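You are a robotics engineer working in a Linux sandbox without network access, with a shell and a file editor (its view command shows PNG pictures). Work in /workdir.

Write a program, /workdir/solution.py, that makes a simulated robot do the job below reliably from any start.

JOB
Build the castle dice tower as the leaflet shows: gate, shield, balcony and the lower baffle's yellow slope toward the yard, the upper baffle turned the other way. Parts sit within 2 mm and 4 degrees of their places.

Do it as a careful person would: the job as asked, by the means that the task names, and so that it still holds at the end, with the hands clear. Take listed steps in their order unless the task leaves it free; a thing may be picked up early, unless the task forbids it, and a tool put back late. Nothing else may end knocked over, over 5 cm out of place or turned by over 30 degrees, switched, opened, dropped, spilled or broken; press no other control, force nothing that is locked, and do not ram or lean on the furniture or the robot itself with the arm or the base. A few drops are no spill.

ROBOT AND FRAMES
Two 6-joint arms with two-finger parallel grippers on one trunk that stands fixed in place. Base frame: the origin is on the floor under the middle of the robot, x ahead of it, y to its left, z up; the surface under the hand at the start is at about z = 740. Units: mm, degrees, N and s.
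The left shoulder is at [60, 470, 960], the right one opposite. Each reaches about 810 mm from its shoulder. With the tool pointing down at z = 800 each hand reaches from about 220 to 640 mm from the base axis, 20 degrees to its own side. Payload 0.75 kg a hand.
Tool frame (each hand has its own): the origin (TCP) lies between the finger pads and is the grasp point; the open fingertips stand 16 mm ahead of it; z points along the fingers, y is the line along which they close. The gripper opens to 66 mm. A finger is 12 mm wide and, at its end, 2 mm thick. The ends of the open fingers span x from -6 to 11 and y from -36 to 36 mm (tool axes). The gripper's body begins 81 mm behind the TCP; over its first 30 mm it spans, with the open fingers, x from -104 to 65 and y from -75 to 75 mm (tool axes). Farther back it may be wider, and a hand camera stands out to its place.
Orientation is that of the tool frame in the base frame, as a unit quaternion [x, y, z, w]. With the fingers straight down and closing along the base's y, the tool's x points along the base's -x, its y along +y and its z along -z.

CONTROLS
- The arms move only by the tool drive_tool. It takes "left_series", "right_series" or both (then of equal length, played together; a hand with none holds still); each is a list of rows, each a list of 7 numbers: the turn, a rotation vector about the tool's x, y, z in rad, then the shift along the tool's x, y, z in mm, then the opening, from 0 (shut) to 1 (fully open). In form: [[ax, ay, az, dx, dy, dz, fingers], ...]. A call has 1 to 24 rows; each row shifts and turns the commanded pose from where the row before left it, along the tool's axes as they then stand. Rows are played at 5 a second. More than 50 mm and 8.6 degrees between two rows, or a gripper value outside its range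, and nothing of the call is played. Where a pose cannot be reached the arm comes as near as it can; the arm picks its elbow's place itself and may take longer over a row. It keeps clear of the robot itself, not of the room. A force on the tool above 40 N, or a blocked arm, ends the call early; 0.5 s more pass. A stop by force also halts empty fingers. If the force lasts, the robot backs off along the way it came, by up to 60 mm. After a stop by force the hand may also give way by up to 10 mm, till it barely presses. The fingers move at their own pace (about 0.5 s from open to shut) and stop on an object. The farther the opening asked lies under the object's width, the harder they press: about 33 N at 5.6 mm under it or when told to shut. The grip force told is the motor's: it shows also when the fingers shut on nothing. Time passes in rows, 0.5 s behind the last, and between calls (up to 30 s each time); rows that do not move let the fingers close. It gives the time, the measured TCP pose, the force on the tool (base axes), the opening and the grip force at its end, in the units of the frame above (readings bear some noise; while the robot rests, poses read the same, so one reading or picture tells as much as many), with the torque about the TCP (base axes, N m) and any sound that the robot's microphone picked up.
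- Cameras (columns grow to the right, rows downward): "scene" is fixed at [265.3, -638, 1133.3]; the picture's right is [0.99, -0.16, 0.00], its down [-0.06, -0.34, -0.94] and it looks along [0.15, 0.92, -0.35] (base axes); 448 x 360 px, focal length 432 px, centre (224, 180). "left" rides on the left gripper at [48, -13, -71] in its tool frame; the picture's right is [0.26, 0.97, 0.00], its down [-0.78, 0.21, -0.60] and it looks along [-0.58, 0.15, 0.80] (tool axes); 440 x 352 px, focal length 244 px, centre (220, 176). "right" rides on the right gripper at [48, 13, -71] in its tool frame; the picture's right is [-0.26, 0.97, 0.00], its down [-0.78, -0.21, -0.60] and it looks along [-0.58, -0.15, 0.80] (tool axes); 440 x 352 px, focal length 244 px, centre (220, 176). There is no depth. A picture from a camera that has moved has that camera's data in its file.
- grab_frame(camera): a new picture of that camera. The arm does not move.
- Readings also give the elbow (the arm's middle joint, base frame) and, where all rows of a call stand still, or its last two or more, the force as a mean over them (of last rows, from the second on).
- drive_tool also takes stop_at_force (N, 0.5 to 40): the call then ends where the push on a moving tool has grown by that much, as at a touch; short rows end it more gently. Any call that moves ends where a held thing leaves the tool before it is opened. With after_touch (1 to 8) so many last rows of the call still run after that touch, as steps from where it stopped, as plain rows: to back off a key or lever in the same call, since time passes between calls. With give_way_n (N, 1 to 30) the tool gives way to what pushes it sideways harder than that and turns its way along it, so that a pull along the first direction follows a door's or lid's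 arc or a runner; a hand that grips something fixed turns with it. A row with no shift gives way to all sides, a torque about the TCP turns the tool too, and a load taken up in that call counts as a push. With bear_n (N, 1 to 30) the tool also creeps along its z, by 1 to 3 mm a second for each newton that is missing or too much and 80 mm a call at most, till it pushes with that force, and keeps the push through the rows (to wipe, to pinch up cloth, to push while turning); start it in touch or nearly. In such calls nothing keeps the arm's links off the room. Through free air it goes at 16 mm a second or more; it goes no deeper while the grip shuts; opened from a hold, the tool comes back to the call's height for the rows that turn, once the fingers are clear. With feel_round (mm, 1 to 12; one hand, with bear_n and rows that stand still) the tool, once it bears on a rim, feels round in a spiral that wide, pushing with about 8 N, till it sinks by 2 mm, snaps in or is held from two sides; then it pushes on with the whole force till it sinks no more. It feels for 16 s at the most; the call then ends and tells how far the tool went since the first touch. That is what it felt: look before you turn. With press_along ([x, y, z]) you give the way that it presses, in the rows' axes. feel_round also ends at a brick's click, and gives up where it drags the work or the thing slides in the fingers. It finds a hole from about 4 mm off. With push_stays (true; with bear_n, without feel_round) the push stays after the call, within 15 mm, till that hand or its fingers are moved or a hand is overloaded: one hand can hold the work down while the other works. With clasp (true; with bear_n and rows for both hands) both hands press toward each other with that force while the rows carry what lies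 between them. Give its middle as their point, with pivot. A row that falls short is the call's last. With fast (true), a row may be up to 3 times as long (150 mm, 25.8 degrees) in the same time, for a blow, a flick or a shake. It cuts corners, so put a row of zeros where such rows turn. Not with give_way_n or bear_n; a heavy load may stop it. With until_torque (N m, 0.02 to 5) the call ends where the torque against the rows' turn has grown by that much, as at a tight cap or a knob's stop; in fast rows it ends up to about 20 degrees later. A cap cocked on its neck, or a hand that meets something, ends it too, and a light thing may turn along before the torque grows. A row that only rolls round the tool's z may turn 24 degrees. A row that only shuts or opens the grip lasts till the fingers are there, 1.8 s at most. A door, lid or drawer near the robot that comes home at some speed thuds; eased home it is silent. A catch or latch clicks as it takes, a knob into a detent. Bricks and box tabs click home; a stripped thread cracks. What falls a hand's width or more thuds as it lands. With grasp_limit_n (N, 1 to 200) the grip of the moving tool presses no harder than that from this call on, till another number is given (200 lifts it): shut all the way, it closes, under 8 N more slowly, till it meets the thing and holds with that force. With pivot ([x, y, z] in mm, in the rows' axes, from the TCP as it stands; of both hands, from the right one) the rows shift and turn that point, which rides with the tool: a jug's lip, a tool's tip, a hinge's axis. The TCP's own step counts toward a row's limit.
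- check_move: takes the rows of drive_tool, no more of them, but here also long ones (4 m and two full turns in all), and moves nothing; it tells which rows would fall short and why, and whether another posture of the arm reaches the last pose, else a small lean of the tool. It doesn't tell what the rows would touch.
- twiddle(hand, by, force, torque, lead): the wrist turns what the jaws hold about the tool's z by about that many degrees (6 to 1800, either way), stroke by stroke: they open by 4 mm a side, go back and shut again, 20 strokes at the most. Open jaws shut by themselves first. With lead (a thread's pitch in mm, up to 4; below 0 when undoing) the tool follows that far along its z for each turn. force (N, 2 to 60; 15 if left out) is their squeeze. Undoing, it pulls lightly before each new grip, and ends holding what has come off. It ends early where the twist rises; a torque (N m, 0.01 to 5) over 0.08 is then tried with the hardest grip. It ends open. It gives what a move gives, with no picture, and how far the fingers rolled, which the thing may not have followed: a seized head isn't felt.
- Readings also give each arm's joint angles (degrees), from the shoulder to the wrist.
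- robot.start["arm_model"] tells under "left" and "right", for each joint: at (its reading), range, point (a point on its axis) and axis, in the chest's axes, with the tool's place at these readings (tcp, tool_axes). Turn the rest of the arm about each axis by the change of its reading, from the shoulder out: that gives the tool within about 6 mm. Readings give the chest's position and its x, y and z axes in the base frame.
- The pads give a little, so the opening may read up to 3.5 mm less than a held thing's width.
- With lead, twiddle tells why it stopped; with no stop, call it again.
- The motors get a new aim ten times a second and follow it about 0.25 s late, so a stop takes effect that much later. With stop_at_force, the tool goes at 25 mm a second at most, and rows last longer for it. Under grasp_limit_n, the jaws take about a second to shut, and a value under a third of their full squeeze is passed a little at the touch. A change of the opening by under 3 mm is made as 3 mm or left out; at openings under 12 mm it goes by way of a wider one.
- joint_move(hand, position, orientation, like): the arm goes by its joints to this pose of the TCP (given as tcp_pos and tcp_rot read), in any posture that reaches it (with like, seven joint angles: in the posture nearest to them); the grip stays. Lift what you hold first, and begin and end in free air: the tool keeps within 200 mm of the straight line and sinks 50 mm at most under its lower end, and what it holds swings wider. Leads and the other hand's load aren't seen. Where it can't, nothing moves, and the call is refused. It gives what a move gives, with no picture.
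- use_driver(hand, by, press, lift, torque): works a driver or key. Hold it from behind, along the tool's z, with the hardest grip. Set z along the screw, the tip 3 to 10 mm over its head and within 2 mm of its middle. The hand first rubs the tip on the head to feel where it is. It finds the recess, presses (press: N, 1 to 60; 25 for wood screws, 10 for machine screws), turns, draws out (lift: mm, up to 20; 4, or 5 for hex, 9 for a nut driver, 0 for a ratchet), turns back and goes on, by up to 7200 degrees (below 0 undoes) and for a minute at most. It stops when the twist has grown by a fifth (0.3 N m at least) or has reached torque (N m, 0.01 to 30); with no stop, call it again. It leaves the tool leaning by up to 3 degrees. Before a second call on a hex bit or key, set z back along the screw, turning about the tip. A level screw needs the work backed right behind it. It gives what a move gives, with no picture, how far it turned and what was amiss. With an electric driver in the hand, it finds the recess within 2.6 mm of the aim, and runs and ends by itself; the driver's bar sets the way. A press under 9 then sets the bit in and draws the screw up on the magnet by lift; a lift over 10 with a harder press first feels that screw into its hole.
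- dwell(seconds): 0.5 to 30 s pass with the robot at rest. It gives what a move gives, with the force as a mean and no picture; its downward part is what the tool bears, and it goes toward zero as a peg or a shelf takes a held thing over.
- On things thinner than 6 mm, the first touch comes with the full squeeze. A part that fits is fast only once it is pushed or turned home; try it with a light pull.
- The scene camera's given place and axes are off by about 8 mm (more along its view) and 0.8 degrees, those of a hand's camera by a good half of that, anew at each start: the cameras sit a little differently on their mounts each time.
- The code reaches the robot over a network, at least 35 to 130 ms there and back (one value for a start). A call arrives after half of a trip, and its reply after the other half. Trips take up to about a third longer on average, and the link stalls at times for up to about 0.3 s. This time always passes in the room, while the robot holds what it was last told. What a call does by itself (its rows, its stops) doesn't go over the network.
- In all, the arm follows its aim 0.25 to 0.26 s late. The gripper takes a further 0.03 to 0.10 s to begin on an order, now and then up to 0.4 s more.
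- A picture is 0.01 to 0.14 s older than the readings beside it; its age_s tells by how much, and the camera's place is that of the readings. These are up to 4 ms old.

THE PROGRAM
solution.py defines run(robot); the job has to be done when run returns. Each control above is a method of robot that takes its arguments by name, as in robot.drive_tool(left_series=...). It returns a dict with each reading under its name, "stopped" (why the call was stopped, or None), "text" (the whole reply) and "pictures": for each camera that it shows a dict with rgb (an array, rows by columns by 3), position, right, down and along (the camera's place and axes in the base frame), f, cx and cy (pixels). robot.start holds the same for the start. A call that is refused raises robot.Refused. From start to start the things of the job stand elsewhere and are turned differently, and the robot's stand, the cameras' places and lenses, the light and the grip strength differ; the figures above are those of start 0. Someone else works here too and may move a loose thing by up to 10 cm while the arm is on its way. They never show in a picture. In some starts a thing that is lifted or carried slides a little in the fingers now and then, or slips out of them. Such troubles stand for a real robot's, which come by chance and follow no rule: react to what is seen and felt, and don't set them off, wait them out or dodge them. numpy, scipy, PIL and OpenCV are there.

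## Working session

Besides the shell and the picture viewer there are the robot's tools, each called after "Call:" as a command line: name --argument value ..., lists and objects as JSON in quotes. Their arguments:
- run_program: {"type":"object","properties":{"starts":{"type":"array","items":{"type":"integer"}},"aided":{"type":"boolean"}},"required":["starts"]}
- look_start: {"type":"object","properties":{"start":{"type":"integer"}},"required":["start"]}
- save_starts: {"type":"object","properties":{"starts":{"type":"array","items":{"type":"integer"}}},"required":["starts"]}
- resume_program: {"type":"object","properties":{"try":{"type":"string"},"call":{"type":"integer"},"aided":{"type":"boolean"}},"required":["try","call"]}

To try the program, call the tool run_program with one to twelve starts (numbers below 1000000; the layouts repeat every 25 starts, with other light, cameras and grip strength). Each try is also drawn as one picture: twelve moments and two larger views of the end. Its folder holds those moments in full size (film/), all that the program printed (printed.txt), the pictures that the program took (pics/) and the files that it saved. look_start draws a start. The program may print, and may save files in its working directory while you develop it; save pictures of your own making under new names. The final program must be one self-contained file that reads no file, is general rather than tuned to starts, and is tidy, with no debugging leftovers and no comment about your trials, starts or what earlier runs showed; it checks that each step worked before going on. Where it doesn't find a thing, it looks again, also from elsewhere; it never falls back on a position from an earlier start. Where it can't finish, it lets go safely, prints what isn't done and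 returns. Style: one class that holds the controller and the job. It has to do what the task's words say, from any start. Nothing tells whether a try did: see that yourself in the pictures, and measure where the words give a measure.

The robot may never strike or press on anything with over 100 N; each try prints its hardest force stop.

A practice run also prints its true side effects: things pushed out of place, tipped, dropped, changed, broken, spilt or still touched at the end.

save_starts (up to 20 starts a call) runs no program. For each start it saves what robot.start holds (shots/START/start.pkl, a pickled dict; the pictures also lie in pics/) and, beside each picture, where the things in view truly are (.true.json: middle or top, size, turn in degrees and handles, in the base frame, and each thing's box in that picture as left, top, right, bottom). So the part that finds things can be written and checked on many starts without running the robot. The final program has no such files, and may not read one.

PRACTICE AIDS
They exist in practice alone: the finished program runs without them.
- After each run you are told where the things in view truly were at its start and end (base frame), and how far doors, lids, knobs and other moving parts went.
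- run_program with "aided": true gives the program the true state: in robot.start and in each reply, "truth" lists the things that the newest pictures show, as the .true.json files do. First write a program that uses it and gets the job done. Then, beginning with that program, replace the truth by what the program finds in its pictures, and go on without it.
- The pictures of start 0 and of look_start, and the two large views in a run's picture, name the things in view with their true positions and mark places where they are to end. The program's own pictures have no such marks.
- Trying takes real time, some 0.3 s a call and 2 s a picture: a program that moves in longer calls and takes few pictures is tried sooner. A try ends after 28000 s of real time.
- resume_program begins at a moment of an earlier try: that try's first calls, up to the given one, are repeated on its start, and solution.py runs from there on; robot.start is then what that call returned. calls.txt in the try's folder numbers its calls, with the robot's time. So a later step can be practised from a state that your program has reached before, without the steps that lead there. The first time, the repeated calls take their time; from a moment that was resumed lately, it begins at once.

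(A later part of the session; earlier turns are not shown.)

```bash
cd /workdir && ls && wc -l src/*.py && cat src/a_head.py src/b_shapes.py
```

```text
__pycache__
ba.py
ba2.py
ba3.py
castle.py
cfg.json
coll.py
crop.py
dev.py
drive.py
drive_job.py
fing.py
h.py
lk.py
mk.sh
pics
plan.py
runs
shapes.py
sheet.py
shots
show.py
solution.py
src
start0
survey_solution.py
t1.py
t10.py
t11.py
t12.py
t13.py
t14.py
t15.py
t16.py
t17.py
t18.py
t2.py
t3.py
t4.py
t5.py
t6.py
t7.py
t8.py
t9.py
tmp
vis.py
wrap.py
   68 src/a_head.py
  160 src/b_shapes.py
  134 src/c_kin.py
  268 src/d_vis.py
  275 src/e_est.py
  259 src/f_move.py
  355 src/g_job.py
 1519 total
"""Builds the castle dice tower with two arms and their hand cameras.

Parts are found by matching their shapes to the pictures. One Kalman filter holds the parts'
poses and the errors of both arms, so every look also calibrates the arm that took it.
Units are mm and degrees; a pose is a 4 x 4 matrix; a twist is a shift and a rotation vector.
"""
import heapq
import itertools
from types import SimpleNamespace as Bag

import cv2
import numpy as np
from scipy.ndimage import distance_transform_edt, map_coordinates
from scipy.optimize import minimize
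from scipy.spatial import ConvexHull
from scipy.spatial.transform import Rotation


# ---------------------------------------------------------------- poses

def pose(position=(0, 0, 0), rotation=np.eye(3)):
    position, rotation = np.asarray(position, float), np.asarray(rotation)
    T = np.zeros(np.broadcast_shapes(position.shape[:-1], rotation.shape[:-2]) + (4, 4))
    T[..., :3, :3], T[..., :3, 3], T[..., 3, 3] = rotation, position, 1
    return T


def shift(x=0, y=0, z=0):
    return pose(np.stack(np.broadcast_arrays(x, y, z), -1))


def turn(axis, degrees):
    i, j = {"x": (1, 2), "y": (2, 0), "z": (0, 1)}[axis]
    c, s = np.cos(np.radians(degrees)), np.sin(np.radians(degrees))
    T = np.zeros(np.shape(degrees) + (4, 4)) + np.eye(4)
    T[..., i, i], T[..., i, j], T[..., j, i], T[..., j, j] = c, -s, s, c
    return T


def inverse(T):
    back = np.swapaxes(T[..., :3, :3], -1, -2)
    return pose(-(back @ T[..., :3, 3:])[..., 0], back)


def apply(T, points):
    return np.asarray(points) @ np.swapaxes(T[..., :3, :3], -1, -2) + (T[..., None, :3, 3] if T.ndim > 2 else T[:3, 3])


def twist(d):
    return pose(d[..., :3], Rotation.from_rotvec(np.radians(d[..., 3:])).as_matrix())


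def untwist(T):
    return np.concatenate([T[..., :3, 3], np.degrees(Rotation.from_matrix(T[..., :3, :3]).as_rotvec())], -1)


def heading(T):
    return np.degrees(np.arctan2(T[..., 1, 0], T[..., 0, 0]))


def wrap(degrees):
    return (degrees + 180) % 360 - 180


def norm(v):
    return np.linalg.norm(v, axis=-1)


# ---------------------------------------------------------------- shapes of the parts (front = -y)

GREEN, STONE, WOOD, YELLOW, BEIGE, RED, BLUE, FINGER = range(8)
DIM = dict(a=27, b=33, wall=5, ledge=2.4, lip=5, ch=1.4, hg=40, hs=28, hb=16, skirt=2, rebz=5.5, arch=17, archz=16.5,
           sl_z0=21, sl_y1=3, sl_z1=7, sl_t=2, bal_x=14.3, bal_y=42, bal_z0=5, bal_z1=15, bal_t=2.4,
           sh_x=7.3, sh_z1=25, sh_zm=14, sh_z0=6, ra=21.6, rb=27.5, rh=31, r0=3.4, rflat=6,
           cz=16, cin=1.7, cw=5.1, cwz=29, cmz=34, cy=-8, rim_y=32.2, cm=4, cms=14.05, cmy0=-56.2, gy=-4,
           bz0=5.5, bz1=16, bmz=22, bmt=5, bmw=4.5, bmx=24.5, bmy=16, blk=16, blkz=22.5, pegr=3.5, pegz=30, pegc=0.8, bin=7,
           tr=7.8, tz=20, trr=10, tcz=35, ttz=40, ttr=1.5)


def block(x0, x1, y0, y1, z0, z1, paint=STONE):
    return np.array(list(itertools.product((x0, x1), (y0, y1), (z0, z1))), float), paint


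def ring(a, b, profile, paint=STONE, sides=range(4)):
    """Mitred walls round the half sizes a x b; the profile lists (inset, height)."""
    corners = [(-1, -1), (1, -1), (1, 1), (-1, 1), (-1, -1)]
    return [(np.array([(sx * (a - o), sy * (b - o), z) for sx, sy in corners[k:k + 2] for o, z in profile], float), paint)
            for k in sides]


def wall(a, b, thickness, z0, z1, paint=STONE, sides=range(4)):
    return ring(a, b, [(0, z0), (thickness, z0), (thickness, z1), (0, z1)], paint, sides)


def prism(axis, start, end, outline, paint):
    return np.array([np.insert(p, axis, s) for p in np.array(outline, float) for s in (start, end)]), paint


def lathe(x, y, profile, paint=STONE, facets=20):
    angles = np.arange(facets) * 2 * np.pi / facets
    return np.array([(x + r * np.cos(a), y + r * np.sin(a), z) for r, z in profile for a in angles]), paint


def part_pieces(dim=DIM):
    """Each kind of part as a list of convex pieces (corner points, paint)."""
    p = Bag(**dim)

    def lip(z, paint=STONE):
        top = z + p.lip
        return ring(p.a, p.b, [(p.wall, z), (p.ledge, z), (p.ledge, top - p.ch), (p.ledge + p.ch, top), (p.wall, top)], paint)

    def storey(height, paint=STONE, sides=range(4)):
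        return (wall(p.a, p.b, p.skirt, 0, p.rebz, paint, sides) + wall(p.a, p.b, p.wall, p.rebz, height, paint, sides)
                + lip(height, paint))

    gate = storey(p.hg, sides=(1, 2, 3))
    for s in (-1, 1):
        gate += [block(s * p.arch, s * p.a, -p.b, p.wall - p.b, p.rebz, p.hg), block(s * p.arch, s * p.a, -p.b, p.skirt - p.b, 0, p.rebz)]
    arch = [(p.arch * np.cos(a), p.archz + p.arch * np.sin(a)) for a in np.linspace(0, np.pi, 7)]
    gate += [prism(1, -p.b, p.wall - p.b, [u, v, (u[0], p.hg), (v[0], p.hg)], STONE) for u, v in zip(arch, arch[1:])]

    slope = [(y, z - d) for y, z in ((p.wall - p.b, p.sl_z0), (p.sl_y1, p.sl_z1)) for d in (0, p.sl_t)]
    baffle = storey(p.hb, WOOD) + [prism(0, p.wall - p.a, p.a - p.wall, slope, YELLOW)]

    arms = [(-p.sh_x, p.sh_z1), (p.sh_x, p.sh_z1), (p.sh_x, p.sh_zm), (0, p.sh_z0), (-p.sh_x, p.sh_zm)]
    shield = storey(p.hs) + [prism(1, -p.b - 0.5, -p.b, arms, RED)]

    balcony = storey(p.hs) + [block(-p.bal_x, p.bal_x, -p.bal_y, -p.b, p.bal_z0, p.bal_z0 + 2, BLUE),
                              block(-p.bal_x, p.bal_x, -p.bal_y, p.bal_t - p.bal_y, p.bal_z0 + 2, p.bal_z1, BLUE)]
    balcony += [block(s * p.bal_x, s * (p.bal_x - p.bal_t), p.bal_t - p.bal_y, -p.b, p.bal_z0 + 2, p.bal_z1, BLUE) for s in (-1, 1)]

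    ramp = [prism(0, -p.ra, p.ra, [(-p.rb, 0), (p.rb, 0), (p.rb, p.rh), (p.rb - p.rflat, p.rh), (-p.rb, p.r0)], BEIGE)]

    x, y = 48 - p.cin, p.cin - 76
    yard = [block(-48, 48, -76, 76, 0, p.cz), block(-x, x, y, y + p.cw, p.cz, p.cwz)]
    yard += [block(k * p.cms - p.cm, k * p.cms + p.cm, y, y + p.cw, p.cwz, p.cmz) for k in range(-3, 4)]
    for s in (-1, 1):
        yard.append(block(s * x, s * (x - p.cw), y + p.cw, p.cy, p.cz, p.cwz))
        yard += [block(s * x, s * (x - p.cw), m - p.cm, m + p.cm, p.cwz, p.cmz) for m in p.cmy0 + p.cms * np.arange(4)]
    yard.append(block(p.cw - x, x - p.cw, y + p.cw, p.gy, p.cz, p.cz + 0.2, GREEN))
    yard += [(points + [0, p.rim_y, 0], paint) for points, paint in lip(p.cz)]

    crown = wall(p.a, p.b, p.skirt, 0, p.bz0) + wall(29, 35, p.bin, p.bz0, p.bz1)
    for s, along_x, along_y in ((-1, (-1, -1 / 3, 1 / 3, 1), (-1, 0, 1)), (1, (-1, -1 / 3, 1 / 3), (-1, 0))):
        crown += [block(k * p.bmx - p.bmw, k * p.bmx + p.bmw, s * 35, s * (35 - p.bmt), p.bz1, p.bmz) for k in along_x]
        crown += [block(s * 29, s * (29 - p.bmt), k * p.bmy - p.bmw, k * p.bmy + p.bmw, p.bz1, p.bmz) for k in along_y]
    crown += [block(29 - p.blk, 29, 35 - p.blk, 35, p.bz1, p.blkz),
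              lathe(29 - p.blk / 2, 35 - p.blk / 2, [(p.pegr, p.blkz), (p.pegr, p.pegz - p.pegc), (p.pegr - p.pegc, p.pegz)])]

    turret = [lathe(0, 0, [(p.tr, 0), (p.tr, p.tz)]), lathe(0, 0, [(p.trr, p.tz), (p.ttr, p.tcz)], RED),
              lathe(0, 0, [(p.ttr, p.tcz), (0.3, p.ttz)], YELLOW, 6)]
    return dict(yard=yard, ramp=ramp, gate=gate, baffle=baffle, shield=shield, balcony=balcony, crown=crown, turret=turret)


def finger_pieces(side):
    blade = [(x, y, 16) for x in (-1.9, 8.1) for y in (0.1, 1.4)] + [(x, y, -40) for x in (-20.6, 19.6) for y in (4.9, 24.4)]
    knuckle = [(x, y, z) for y in (4.5, 28)
               for x, z in ((19.6, -40), (27, -48), (29, -55), (27, -61), (21, -66), (21, -81), (-22, -81), (-25, -55), (-20.6, -40))]
    return [(np.array(points) * [1, side, 1], FINGER) for points in (blade, knuckle)]


def make_model(pieces, spacing=1.5):
    """Face planes for ray casting, and points along every edge that can show."""
    m = Bag(points=[points for points, _ in pieces], paint=np.array([paint for _, paint in pieces]))
    planes, rows, first = [], [], 0
    for points in m.points:
        hull = ConvexHull(points)
        normals = hull.equations[:, :3]
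        planes.append(hull.equations[np.unique(hull.equations.round(4) + 0.0, axis=0, return_index=True)[1]])
        for f, k in np.ndindex(hull.neighbors.shape):
            g = hull.neighbors[f, k]
            if g > f and normals[f] @ normals[g] < 0.9999:
                i, j = np.delete(hull.simplices[f], k)
                n, edge = max(1, round(norm(points[i] - points[j]) / spacing)), len(rows)
                rows += [(edge, first + i, first + j, (s + 0.5) / n, *normals[f], *normals[g]) for s in range(n)]
        first += len(points)
    most = max(map(len, planes))
    m.planes = np.array([np.vstack([q] + [q[:1]] * (most - len(q))) for q in planes])
    m.corners = np.vstack(m.points)
    m.centre, m.half = (m.corners.max(0) + m.corners.min(0)) / 2, np.ptp(m.corners, axis=0) / 2

    rows = np.array(rows)
    (edge, i, j), share, n1, n2 = rows[:, :3].astype(int).T, rows[:, 3:4], rows[:, 4:7], rows[:, 7:]
    along = m.corners[j] - m.corners[i]
    p, along = m.corners[i] + share * along, along / norm(along)[:, None]
    around = []
    for a in np.arange(12) * np.pi / 6 + 0.13:
        probe = p + 0.05 * (np.cos(a) * n1 + np.sin(a) * np.cross(along, n1))
        within = (np.einsum("pkj,nj->npk", m.planes[:, :, :3], probe) + m.planes[:, :, 3] < 0).all(2)
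        around.append(np.where(within, m.paint, -1).max(1))
    around = np.array(around).T
    filled, smooth = (around >= 0).sum(1), (n1 * n2).sum(1) > 0.93
    two_paints = np.where(around >= 0, around, 99).min(1) != around.max(1)
    k = np.flatnonzero((filled < 12) & ((filled != 6) | two_paints | smooth))
    k = k[np.sort(np.unique(np.round(p[k] / 0.05).astype(int), axis=0, return_index=True)[1])]
    m.p, m.along, m.edge, m.n1, m.n2, m.smooth = p[k], along[k], edge[k], n1[k], n2[k], smooth[k]
    m.i, m.j, m.share = i[k], j[k], share[k]
    return m


def distance_to(model, points):
    """Distance from points (in the model's frame) to the model; 0 inside it."""
    if not hasattr(model, "distances"):
        model.low = model.corners.min(0) - 15.5
        cells = np.stack(np.meshgrid(*map(np.arange, model.low, model.corners.max(0) + 16), indexing="ij"), -1)
        empty = np.ones(cells.shape[:3], bool)
        for corners, planes in zip(model.points, model.planes):
            box = tuple(map(slice, (corners.min(0) - model.low).astype(int), (corners.max(0) - model.low + 2).astype(int)))
            empty[box] &= (cells[box] @ planes[:, :3].T + planes[:, 3] > 0.01).any(-1)
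        model.distances = np.maximum(distance_transform_edt(empty) - 0.5, 0)
    cell = points - model.low
    nearest = np.clip(np.rint(cell), 0, np.subtract(model.distances.shape, 1)).astype(int)
    return model.distances[tuple(np.moveaxis(nearest, -1, 0))] + 0.7 * np.maximum(norm(cell - nearest) - 0.9, 0)


def skin(model, spacing=16):
    """Points all over a model's hull."""
    corners = model.corners[ConvexHull(model.corners).vertices]
    points = np.vstack([corners, model.p, model.centre + model.half * np.mgrid[-1:1:5j, -1:1:7j, -1:-1:1j].reshape(3, -1).T])
    points = points[np.argsort(-norm((points - model.centre) / model.half), kind="stable")]
    return points[np.unique(np.floor((points - model.centre) / spacing), axis=0, return_index=True)[1]]


MODELS = {kind: make_model(pieces) for kind, pieces in part_pieces().items()}
SKINS = {kind: skin(model) for kind, model in MODELS.items()}
FINGERS = {side: make_model(finger_pieces(side)) for side in (1, -1)}
```

```bash
cd /workdir && cat src/c_kin.py src/d_vis.py
```

```text
# ---------------------------------------------------------------- arm geometry

TABLE_Z = 740
STAND_EDGE = (186, 835)  # x and z of the front edge of the slab that carries the arms
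UPPER_ARM, FOREARM, HAND, CRANK = 305.9, 300.0, 199.7, 11.31
SHOULDERS = {"left": np.array([60, 470, 960.0]), "right": np.array([60, -470, 960.0])}
JOINT_MIN = np.array([-120, -103, 18, -110, 8, -174])
JOINT_MAX = np.array([120, 70, 175, 110, 125, 174])
DOWN = turn("y", 180)


def links(side, q):
    """Poses of elbow, wrist and tool for the joint angles q."""
    q = np.moveaxis(np.asarray(q, float), -1, 0)
    elbow = pose(SHOULDERS[side]) @ turn("z", q[0]) @ turn("y", q[1] + CRANK) @ shift(z=UPPER_ARM)
    wrist = elbow @ turn("y", q[2] - CRANK) @ shift(z=FOREARM)
    return elbow, wrist, wrist @ turn("z", q[3]) @ turn("y", q[4]) @ turn("z", q[5]) @ shift(z=HAND)


def joints_for(side, T):
    """Joint angles for the tool pose T, elbow up; NaN where it is out of reach."""
    x, y, z = np.moveaxis(T[..., :3, 3] - HAND * T[..., :3, 2] - SHOULDERS[side], -1, 0)
    r = np.hypot(x, y)
    d = np.hypot(r, z)
    d = np.where(d < UPPER_ARM + FOREARM, d, np.nan)
    upper = np.arctan2(r, z) - np.arccos(np.clip((UPPER_ARM ** 2 + d * d - FOREARM ** 2) / (2 * UPPER_ARM * d), -1, 1))
    fore = np.degrees(np.arctan2(r - UPPER_ARM * np.sin(upper), z - UPPER_ARM * np.cos(upper)))
    swing, lift = np.degrees(np.arctan2(y, x)), np.degrees(upper) - CRANK
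    M = turn("y", -fore) @ turn("z", -swing) @ T
    wrist = np.arctan2(M[..., 1, 2], M[..., 0, 2]), np.arccos(np.clip(M[..., 2, 2], -1, 1)), np.arctan2(M[..., 2, 1], -M[..., 2, 0])
    return np.stack([swing, lift, fore - lift, *np.degrees(wrist)], -1)


def within_limits(q, spare=0):
    return ((q > JOINT_MIN + spare) & (q < JOINT_MAX - spare)).all(-1)


def bending(q, errors):
    """How far the joints truly are from their readings: fixed offsets and sag under the arm's weight."""
    upper, fore = np.sin(np.radians(q[..., 1] + CRANK)), np.sin(np.radians(q[..., 1] + q[..., 2]))
    hand = np.sin(np.radians(q[..., 1] + q[..., 2] + q[..., 4]))
    load = np.stack([0 * hand, upper + 0.7 * fore + 0.2 * hand - 1, fore + 0.3 * hand - 1, 0 * hand, hand, 0 * hand], -1)
    return errors[..., :6] + errors[..., 6:12] * load


def true_tool(side, q, errors):
    """Tool pose at the readings q, given the arm's errors: offsets, sag, place of shoulder and of fingers."""
    base = pose(SHOULDERS[side]) @ twist(errors[..., 12:18]) @ pose(-SHOULDERS[side])
    return base @ links(side, q + bending(q, errors))[2] @ twist(errors[..., 18:])


def readings_for(side, T, errors):
    """Inverse of true_tool."""
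    base = pose(SHOULDERS[side]) @ twist(errors[12:18]) @ pose(-SHOULDERS[side])
    q = joints_for(side, inverse(base) @ T @ inverse(twist(errors[18:])))
    return q - bending(q - bending(q, errors), errors)


def hand_points(gap):
    """Balls (tool frame; x, y, z, radius) that cover the fingers, the camera and the gripper's body."""
    balls = [(54, y, -80, 24) for y in (-13, 13)] + [(0, 0, z, 58) for z in (-140, -170, -200)]
    balls += [(x, y, -81, 9) for x in np.linspace(-104, 65, 10) for y in np.linspace(-75, 75, 9)]
    balls += [(x, y, -115, 9) for x in np.linspace(-104, 65, 5) for y in np.linspace(-75, 75, 5)]
    for z in (16, 12, 8, 4, 0, -5, -10, -16, -24, -34, -46, -62):
        s = (16 - max(z, -46)) / 56
        balls += [(x, side * (gap / 2 + y), z, 2.5 + 3 * s) for side in (1, -1)
                  for x in np.linspace(-2.5 - 18.7 * s, 8.5 + 11.5 * s, 3) for y in (4.8 * s, 2 + 23 * s)]
    return np.array(balls)


def make_grips(rows):
    """Ways to hold a part, each from the fingertips' middle in the part's frame and the tool's heading and lean.

    A grip with skew or roll comes at the part askew; the closing fingers then turn the part into line.
    """
    x, y, z, yaw, lean, skew, roll, width, opening, cost = np.array(rows, float).T
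    leaning = DOWN @ turn("y", lean)
    held = inverse(shift(x, y, z) @ turn("z", yaw) @ leaning @ shift(-3, 0, -16))
    approach = shift(x, y, z) @ turn("z", yaw + skew) @ leaning @ turn("x", roll) @ shift(-3, 0, -16)
    cost += np.abs(lean) / 10 + np.abs(skew) / 5 + np.abs(roll) / 4 + 3 * (roll != 0)
    return [Bag(held=h, approach=a, width=w, opening=o, cost=c) for h, a, w, o, c in zip(held, approach, width, opening, cost)]


# Grips across a part: place along it, height of the fingertips and width.
ACROSS = dict(gate=(0, 22, 54), baffle=(0, 5, 54), shield=(0, 12, 54), balcony=(0, 12, 54), crown=(0, 9, 58),
              ramp=(15, 9, 43), turret=(0, 9, 20))
# Height of the fingertips when they pinch a wall.
PINCH = dict(yard=20, gate=34, baffle=8, shield=19, balcony=19, crown=9)


def fitting_grips(kind):
    """Upright or nearly upright grips across a part, as used to put it on the tower."""
    y, z, width = ACROSS[kind]
    yaws = range(0, 360, 30) if kind == "turret" else (90, 270)
    return make_grips([(0, y, z + abs(lean) / 10, yaw, lean, 0, 0, width, min(66, width + 20), 0)
                       for lean in (0, 12, -12) for yaw in yaws])


def moving_grips(kind):
    """All grips for moving a part about the table: across it or on a wall, upright or leaning for reach."""
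    def both_ways(*values):
        return sorted({0, *values, *np.negative(values)})

    thickness = 7 if kind == "crown" else 5
    a, b = 22 + thickness / 2, 28 + thickness / 2
    walls = [(-43.7, -24, 90), (43.7, -24, 90), (0, -71.7, 0)] if kind == "yard" else [(a, 0, 90), (-a, 0, 90), (0, b, 0), (0, -b, 0)]
    rows = []
    for lean, flip in itertools.product(both_ways(15, 25, 33, 40, 45, 49), (0, 180)):
        lowest = 4 + 6 * abs(np.sin(np.radians(lean)))
        if kind in PINCH:
            z = max(PINCH[kind], lowest + 16 * (kind == "yard"))
            for x, y, yaw in walls:
                rows += [(x + along * (not yaw), y + along * bool(yaw), z, yaw + flip, lean, skew, 0, thickness, 24, 2 + abs(along) / 30)
                         for along in both_ways(7, 14) for skew in both_ways(12, 22, 30)]
                rows += [(x, y, max(z, 13), yaw + flip, lean, 0, roll, thickness, 24, 2)
                         for roll in both_ways(20, 28, 36, 42) if roll and kind != "yard"]
        if kind == "turret":
            z = 17 - 8 * np.cos(np.radians(2 * lean))
            rows += [(0, 0, z, yaw + flip, lean, 0, 0, 20, 40, 0) for yaw in range(0, 180, 15)]
        elif kind == "ramp":
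            rows += [(0, y, max(9, lowest + 0.55 * abs(roll)), 90 + flip, lean, skew, roll, 43, 66, abs(y - 15) / 30)
                     for y in (8, 15, 21) for skew in both_ways(12, 22, 30) for roll in both_ways(12, 20)]
        elif kind != "yard":
            _, z, width = ACROSS[kind]
            rows += [(0, y, max(z, lowest), 90 + flip, lean, skew, 0, width, 66, abs(y) / 30)
                     for y in both_ways(10, 18) for skew in both_ways(66 - width)]
    return make_grips(rows)


STOCK = dict(yard=1, ramp=1, gate=1, baffle=2, shield=1, balcony=1, crown=1, turret=1)
FITTING_GRIPS = {kind: fitting_grips(kind) for kind in ACROSS}
MOVING_GRIPS = {kind: moving_grips(kind) for kind in STOCK}


# ---------------------------------------------------------------- pictures
# A "scene" is a list of (model, pose in the camera's frame).

# Per paint: brightness, green against red, blue against both; logarithmic and relative to the table.
TINTS = np.array([[-0.2, 0.02, -0.02], [-0.25, -0.3, -0.055], [-0.8, -0.6, -0.52], [0.05, -0.49, -0.92], [0.25, -0.38, -0.25],
                  [-0.55, -1.15, -0.55], [-0.75, 0.12, 0.62], [-1.4, -0.3, -0.05]])
TINT_SPREAD = np.array([[0.8, 0.07, 0.07], [0.8, 0.065, 0.06], [0.45, 0.1, 0.14], [0.35, 0.08, 0.17], [0.4, 0.06, 0.06],
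                        [0.5, 0.22, 0.16], [0.6, 0.2, 0.2]])


RGB_TO_TINT = np.array([[1 / 3, -1, -0.5], [1 / 3, 1, -0.5], [1 / 3, 0, 1]], np.float32)


def log_colours(rgb):
    return np.log(np.asarray(rgb, np.float32) + 6) @ RGB_TO_TINT


def table_colour(shots):
    colours = np.concatenate([log_colours(shot["rgb"]).reshape(-1, 3) for shot in shots])
    colours = colours[(colours[:, 0] > 4.2) & (colours[:, 1] > 0.2) & (colours[:, 2] < 0.3)]
    return np.median(colours, 0).astype(np.float32)


def make_picture(shot, table):
    """A picture with its colours taken relative to the table's, and each pixel's odds for each paint."""
    rgb = np.asarray(shot["rgb"], np.float32)
    soft = cv2.GaussianBlur(log_colours(rgb) - table, (0, 0), 0.6)
    odds = np.stack([(1 + (((soft - mean) / spread) ** 2).sum(-1) / 4) ** -3.5 for mean, spread in zip(TINTS, TINT_SPREAD)])
    return Bag(rgb=rgb, odds=(odds / odds.sum(0)).astype(np.float32), f=float(shot["f"]),
               middle=np.array([shot["cx"], shot["cy"]]) - 0.5, size=np.array(rgb.shape[1::-1]))


def project(pic, points):
    return points[..., :2] / points[..., 2:] * pic.f + pic.middle


def rays(pic, pixels):
    return np.concatenate([(pixels - pic.middle) / pic.f, np.ones(np.shape(pixels)[:-1] + (1,))], -1)


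def cast(pic, scene, pixels):
    """What shows at these pixels: inverse depth, index in the scene, paint and surface normal."""
    ray = rays(pic, pixels).T.astype(np.float32)
    n = len(pixels)
    near, who, paint, normal = np.zeros(n, np.float32), np.full(n, -1), np.full(n, GREEN), np.zeros((n, 3))
    for k, (m, T) in enumerate(scene):
        normals = m.planes[:, :, :3] @ T[:3, :3].T
        offsets = m.planes[:, :, 3] - normals @ T[:3, 3]
        facing = offsets > 0
        slopes = (-normals / np.where(np.abs(offsets) < 1e-6, -1e-6, offsets)[:, :, None]).astype(np.float32)
        corners, starts = apply(T, m.corners), np.cumsum([0] + [len(p) for p in m.points[:-1]])
        flat = corners[:, :2] / np.maximum(corners[:, 2:], 1e-3)
        ahead = np.minimum.reduceat(corners[:, 2], starts)[:, None] > 1
        low = np.where(ahead, np.minimum.reduceat(flat, starts), -9)
        high = np.where(ahead, np.maximum.reduceat(flat, starts), 9)
        some = (low < ray[:2].max(1, initial=-9)).all(1) & (high > ray[:2].min(1, initial=9)).all(1) & facing.any(1)
        for j in np.flatnonzero(some):
            s = np.flatnonzero((ray[0] > low[j, 0]) & (ray[0] < high[j, 0]) & (ray[1] > low[j, 1]) & (ray[1] < high[j, 1]))
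            crossing = slopes[j] @ ray[:, s]
            front = crossing[facing[j]]
            entry = front.min(0)
            hit = (entry > crossing[~facing[j]].max(0, initial=0)) & (entry > near[s])
            s = s[hit]
            near[s], who[s], paint[s] = entry[hit], k, m.paint[j]
            normal[s] = normals[j, facing[j]][front[:, hit].argmin(0)]
    return near, who, paint, normal


def grid(low, high, step):
    return np.stack(np.meshgrid(np.arange(low[0], high[0], step), np.arange(low[1], high[1], step)), -1)


def covered(pic, scene, grow=7):
    """Mask of the pixels that the scene covers, a little grown."""
    pixels = grid((1.5, 1.5), pic.size, 4)
    hit = (cast(pic, scene, pixels.reshape(-1, 2))[1] >= 0).reshape(pixels.shape[:2]).astype(np.uint8)
    return cv2.dilate(cv2.resize(hit, tuple(pic.size), interpolation=cv2.INTER_NEAREST), np.ones((grow, grow), np.uint8)) > 0


def select(bag, keep):
    return Bag(**{name: values[keep] for name, values in vars(bag).items()})


def outline(pic, scene, wanted):
    """Visible edge points of the wanted things, with the change of colour expected across each."""
    found = []
    for k in wanted:
        m, T = scene[k]
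        points = apply(T, m.p)
        f1, f2 = (((n @ T[:3, :3].T) * points).sum(1) < 0 for n in (m.n1, m.n2))
        i = np.flatnonzero(np.where(m.smooth, f1 != f2, f1 | f2) & (points[:, 2] > 15))
        found.append((np.full(len(i), k), i, m.edge[i] + 100000 * k, points[i], m.along[i] @ T[:3, :3].T))
    e = Bag(**dict(zip(("thing", "index", "edge", "point", "along"), map(np.concatenate, zip(*found)))))
    e.pixel = project(pic, e.point)
    tangent = project(pic, e.point + e.along) - e.pixel
    e.normal = tangent[:, ::-1] * [-1, 1] / (norm(tangent)[:, None] + 1e-9)
    e.weight = np.minimum(1.5 * norm(tangent), 3)
    e = select(e, ((e.pixel > 3) & (e.pixel < pic.size - 4)).all(1))

    offsets = (-0.05, 0.05, -1, 1, -4, 4)
    near, _, paint, normal = (x.reshape(len(offsets), len(e.pixel), *x.shape[1:])
                              for x in cast(pic, scene, np.concatenate([e.pixel + o * e.normal for o in offsets])))
    e.hue = TINTS[paint[3], 1:] - TINTS[paint[2], 1:]
    e.light = np.where(paint[2] == paint[3], (normal[3] - normal[2]) @ pic.up, 0)
    step = np.abs(1 / np.maximum(near[2], 1e-4) - 1 / np.maximum(near[3], 1e-4))
    shows = (paint[2] != paint[3]) | (norm(normal[2] - normal[3]) > 0.3) | (step > 2.5)
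    e.weight *= np.where(paint[2] != paint[3], 1.5, 0.4 + 0.8 * np.minimum(np.abs(e.light), 1))
    return select(e, shows & (np.maximum(near[0], near[1]) < 1 / (e.point[:, 2] - 0.6)) & ~(paint[2:] == FINGER).any(0))


def evidence(pic, e, reach):
    """For offsets along each edge point's normal: how well an edge there suits, and its raw strength."""
    offsets = np.arange(-reach - 0.5, reach + 0.51, 0.5)
    at = (e.pixel[:, None] + offsets[:, None] * e.normal[:, None]).astype(np.float32)
    values = cv2.remap(pic.rgb, at[..., 0], at[..., 1], cv2.INTER_LINEAR, borderMode=cv2.BORDER_REPLICATE)
    level = cv2.GaussianBlur(values, (0, 1), 8, borderType=cv2.BORDER_REPLICATE) + 6
    single = (values[:, 2:] - values[:, :-2]) / level[:, 1:-1] @ RGB_TO_TINT
    slope, count = single.copy(), np.ones(len(single))
    for s in (1, 2):
        same = (e.edge[s:] == e.edge[:-s]) & (e.index[s:] - e.index[:-s] == s) & (e.hue[s:] == e.hue[:-s]).all(1)
        for mine, other in ((slice(s, None), slice(-s)), (slice(-s), slice(s, None))):
            slope[mine] += single[other] * same[:, None, None]
            count[mine] += same
    slope /= count[:, None, None]
    contrast = norm(e.hue)[:, None]
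    by_hue = 3 * np.maximum(np.einsum("ntc,nc->nt", slope[..., 1:], e.hue), 0) / np.maximum(contrast, 0.25) ** 2
    wrong_way = slope[..., 0] * e.light[:, None] < 0
    by_light = 6 * np.abs(slope[..., 0]) * np.where(wrong_way & (np.abs(e.light) > 0.5)[:, None], 0.25, 1)
    strength = np.where(contrast > 0, by_hue, by_light).astype(np.float32)
    top = np.maximum(cv2.dilate(strength, np.ones((1, 5), np.uint8)), 1e-6)
    return offsets[1:-1], strength ** 2 / top / (top + 0.5), strength


def edge_motion(pic, e, T):
    """How the edge points move along their normals for a twist of the frame T."""
    pull = np.c_[e.normal, -(e.normal * e.point[:, :2]).sum(1) / e.point[:, 2]] * (pic.f / e.point[:, 2:])
    return np.c_[pull @ T[:3, :3], np.radians(np.cross(e.point - T[:3, 3], pull) @ T[:3, :3])]


def search(offsets, score, motion, weight, cov):
    """The twist that best puts the edges on the evidence, by annealed sampling from its prior."""
    rng = np.random.default_rng(0)
    root = np.linalg.cholesky(cov)
    rows = rng.permutation(len(motion))[:350]
    motion, weight = motion[rows] @ root, weight[rows] / weight[rows].sum()
    gains, axes = np.linalg.eigh((motion.T * weight) @ motion)
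    best = np.zeros((1, 6))
    for blur, spread, count, keep in ((3.2, 99, 1200, 40), (2, 1.5, 1000, 24), (1.2, 0.7, 700, 12), (0.6, 0.35, 400, 1)):
        table = cv2.GaussianBlur(score[rows], (0, 1), blur)
        table[:, [0, -1]] = table.mean(1, keepdims=True)
        steps = rng.standard_normal((count, 6)) * np.minimum(1, spread / np.sqrt(np.maximum(gains, 1e-9)))
        z = np.vstack([best, best[rng.integers(len(best), size=count)] + steps @ axes.T])
        cells = np.clip(np.rint((z @ motion.T - offsets[0]) * 2), 0, len(offsets) - 1).astype(int)
        merit = table[np.arange(len(rows)), cells] @ weight - 0.004 * (z * z).sum(1)
        best = z[np.argsort(-merit)[:keep]]
    return root @ best[0]


def nearest_peaks(offsets, score, strength, expected, width):
    pull = score * np.exp(-0.5 * ((offsets - expected[:, None]) / width) ** 2)
    pull = pull[:, 1:-1] * (strength[:, 1:-1] >= np.maximum(strength[:, 2:], strength[:, :-2]))
    rows, i = np.arange(len(pull)), pull.argmax(1)
    a, b, c = (strength[rows, i + k] for k in range(3))
    return offsets[i + 1] + 0.25 * np.clip((a - c) / np.minimum(a - 2 * b + c, -1e-6), -1, 1), pull[rows, i]


def fit(pic, members, T, others, cov):
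    """Moves a rigid group of (model, pose in the group) from the pose T onto the picture's edges.

    Gives the new pose, the share of edges found, and the normal equations of the edges alone.
    """
    start, wanted = T, range(len(members))
    for narrowing in (1, 0.25, 0.06):
        e = outline(pic, [(m, T @ place) for m, place in members] + others, wanted)
        if e.weight.sum() < 25:
            return None
        motion = edge_motion(pic, e, T)
        spread = np.sqrt(narrowing * np.einsum("ni,ij,nj->n", motion, cov, motion).max())
        offsets, score, strength = evidence(pic, e, int(np.clip(2.5 * spread, 4, 36)))
        d = search(offsets, score, motion, e.weight, cov * narrowing) if spread > 0.8 else np.zeros(6)
        prior = np.linalg.inv(cov)
        for width in (1.2, 0.9, 0.7):
            at, found = nearest_peaks(offsets, score, strength, motion @ d, width)
            weighted = motion.T * (found * e.weight / 4)
            info, pull = weighted @ motion, weighted @ at
            d = np.linalg.solve(info + prior, pull - prior @ untwist(inverse(start) @ T))
        T = T @ twist(d)
    return Bag(T=T, quality=found @ e.weight / e.weight.sum(), length=e.weight.sum(), info=info, pull=pull - info @ d)


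def paint_match(pic, scene, hidden, reach=0):
    """Slides the scene's paints over the picture by up to reach pixels.

    Gives the best shift, the area explained there, and the visible and whole areas (pixels).
    """
    corners = np.vstack([apply(T, m.corners) for m, T in scene])
    nothing = Bag(shift=np.zeros(2), score=0, visible=0, area=1)
    if corners[:, 2].min() < 10:
        return nothing
    corners = project(pic, corners)
    low, high = np.maximum(corners.min(0), -reach - 60), np.minimum(corners.max(0), pic.size + reach + 60)
    if (high - low).min() < 3:
        return nothing
    step = max(1, np.sqrt((high - low).prod()) / 45)
    pixels = grid(low, high, step)
    paints = cast(pic, scene, pixels.reshape(-1, 2))[2].reshape(pixels.shape[:2])
    pad = int(np.ceil(reach / step))
    at = (low + step * grid((-pad, -pad), np.add(paints.shape[::-1], pad), 1)).astype(np.float32)
    shown = cv2.remap((~hidden).astype(np.float32), at[..., 0], at[..., 1], cv2.INTER_NEAREST)
    scores = np.zeros((2 * pad + 1, 2 * pad + 1), np.float32)
    for paint in set(np.unique(paints)) - {GREEN}:
        gain = cv2.remap(pic.odds[paint] - pic.odds[GREEN], at[..., 0], at[..., 1], cv2.INTER_LINEAR)
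        scores += cv2.matchTemplate(gain * shown, (paints == paint).astype(np.float32), cv2.TM_CCORR)
    row, column = np.unravel_index(scores.argmax(), scores.shape)
    solid = paints != GREEN
    visible = (shown[row:row + len(solid), column:column + solid.shape[1]] * solid).sum()
    return Bag(shift=step * np.array([column - pad, row - pad]), score=scores.max() * step ** 2,
               visible=visible * step ** 2, area=max(1, solid.sum()) * step ** 2)


def slid(pic, T, centre, pixels):
    """The pose T, moved across the picture so that the point centre shifts by so many pixels."""
    return shift(*(pixels * apply(T, centre)[2] / pic.f)) @ T


def nominal_mount(side):
    s = 1 if side == "left" else -1
    axes = [[0.256 * s, 0.9667, 0], [-0.7757, 0.2054 * s, -0.5968], [-0.5769, 0.1528 * s, 0.8024]]
    return pose((48, -13 * s, -71), Rotation.from_matrix(np.transpose(axes)).as_matrix())


def finger_scene(mount, gap):
    return [(model, inverse(mount) @ shift(y=side * gap / 2)) for side, model in FINGERS.items()]


def find_mount(pic, side, gap):
    """Pose of a hand's camera in its tool frame, from the outline of the fingers."""
    nominal = nominal_mount(side)
    points, ahead = [], []
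    for flip in ([1, 1, 1], [1, -1, 1]):
        for a, b, n in (((-1.9, 0.1, 16), (-14, 3.2, -20), 25), ((-1.9, 0.1, 16), (8.1, 0.1, 16), 7),
                        ((8.1, 1.4, 16), (14.5, 14.2, -15), 25)):
            line = np.linspace(a, b, n) + [0, gap / 2, 0]
            points.append(line * flip)
            ahead.append((line + 0.01 * np.subtract(b, a)) * flip)
    points, ahead = np.vstack(points), np.vstack(ahead)
    core = np.array([3, gap / 2 + 6, -10]) * np.c_[np.ones(len(points)), np.sign(points[:, 1]), np.ones(len(points))]

    def cost(d, image, width):
        d = np.r_[d, np.zeros(6 - len(d))] * [1, 1, 1, 0.06, 0.06, 0.06]
        pixel, further, inner = project(pic, apply(inverse(nominal @ twist(d)), np.array([points, ahead, core])))
        normal = (further - pixel)[:, ::-1] * [-1, 1] / norm(further - pixel)[:, None]
        normal *= np.sign(((pixel - inner) * normal).sum(1))[:, None]
        out, within = (map_coordinates(image, (pixel + o * normal).T[::-1], order=1, mode="nearest") for o in (width, -width))
        return -np.tanh(out - within).mean() + 0.0005 * ((d[:3] / 6) ** 2).sum() + 0.002 * ((d[3:] / 0.4) ** 2).sum()

    d = np.zeros(3)
    for width, method, count in ((16, "Powell", 3), (6, "Powell", 3), (2.5, "Powell", 3), (1, "BFGS", 6)):
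        image = cv2.GaussianBlur(log_colours(pic.rgb)[..., 0], (0, 0), 0.7 * width)
        d = minimize(cost, np.r_[d, np.zeros(count - len(d))], args=(image, width), method=method).x
    return nominal @ twist(d * [1, 1, 1, 0.06, 0.06, 0.06])


def on_map(values, points):
    column, row = np.moveaxis(np.nan_to_num((points[..., :2] - MAP_LOW) / CELL + 0.5).clip(0, 9999).astype(int), -1, 0)
    return values[np.minimum(row, len(values) - 1), np.minimum(column, values.shape[1] - 1)]
```

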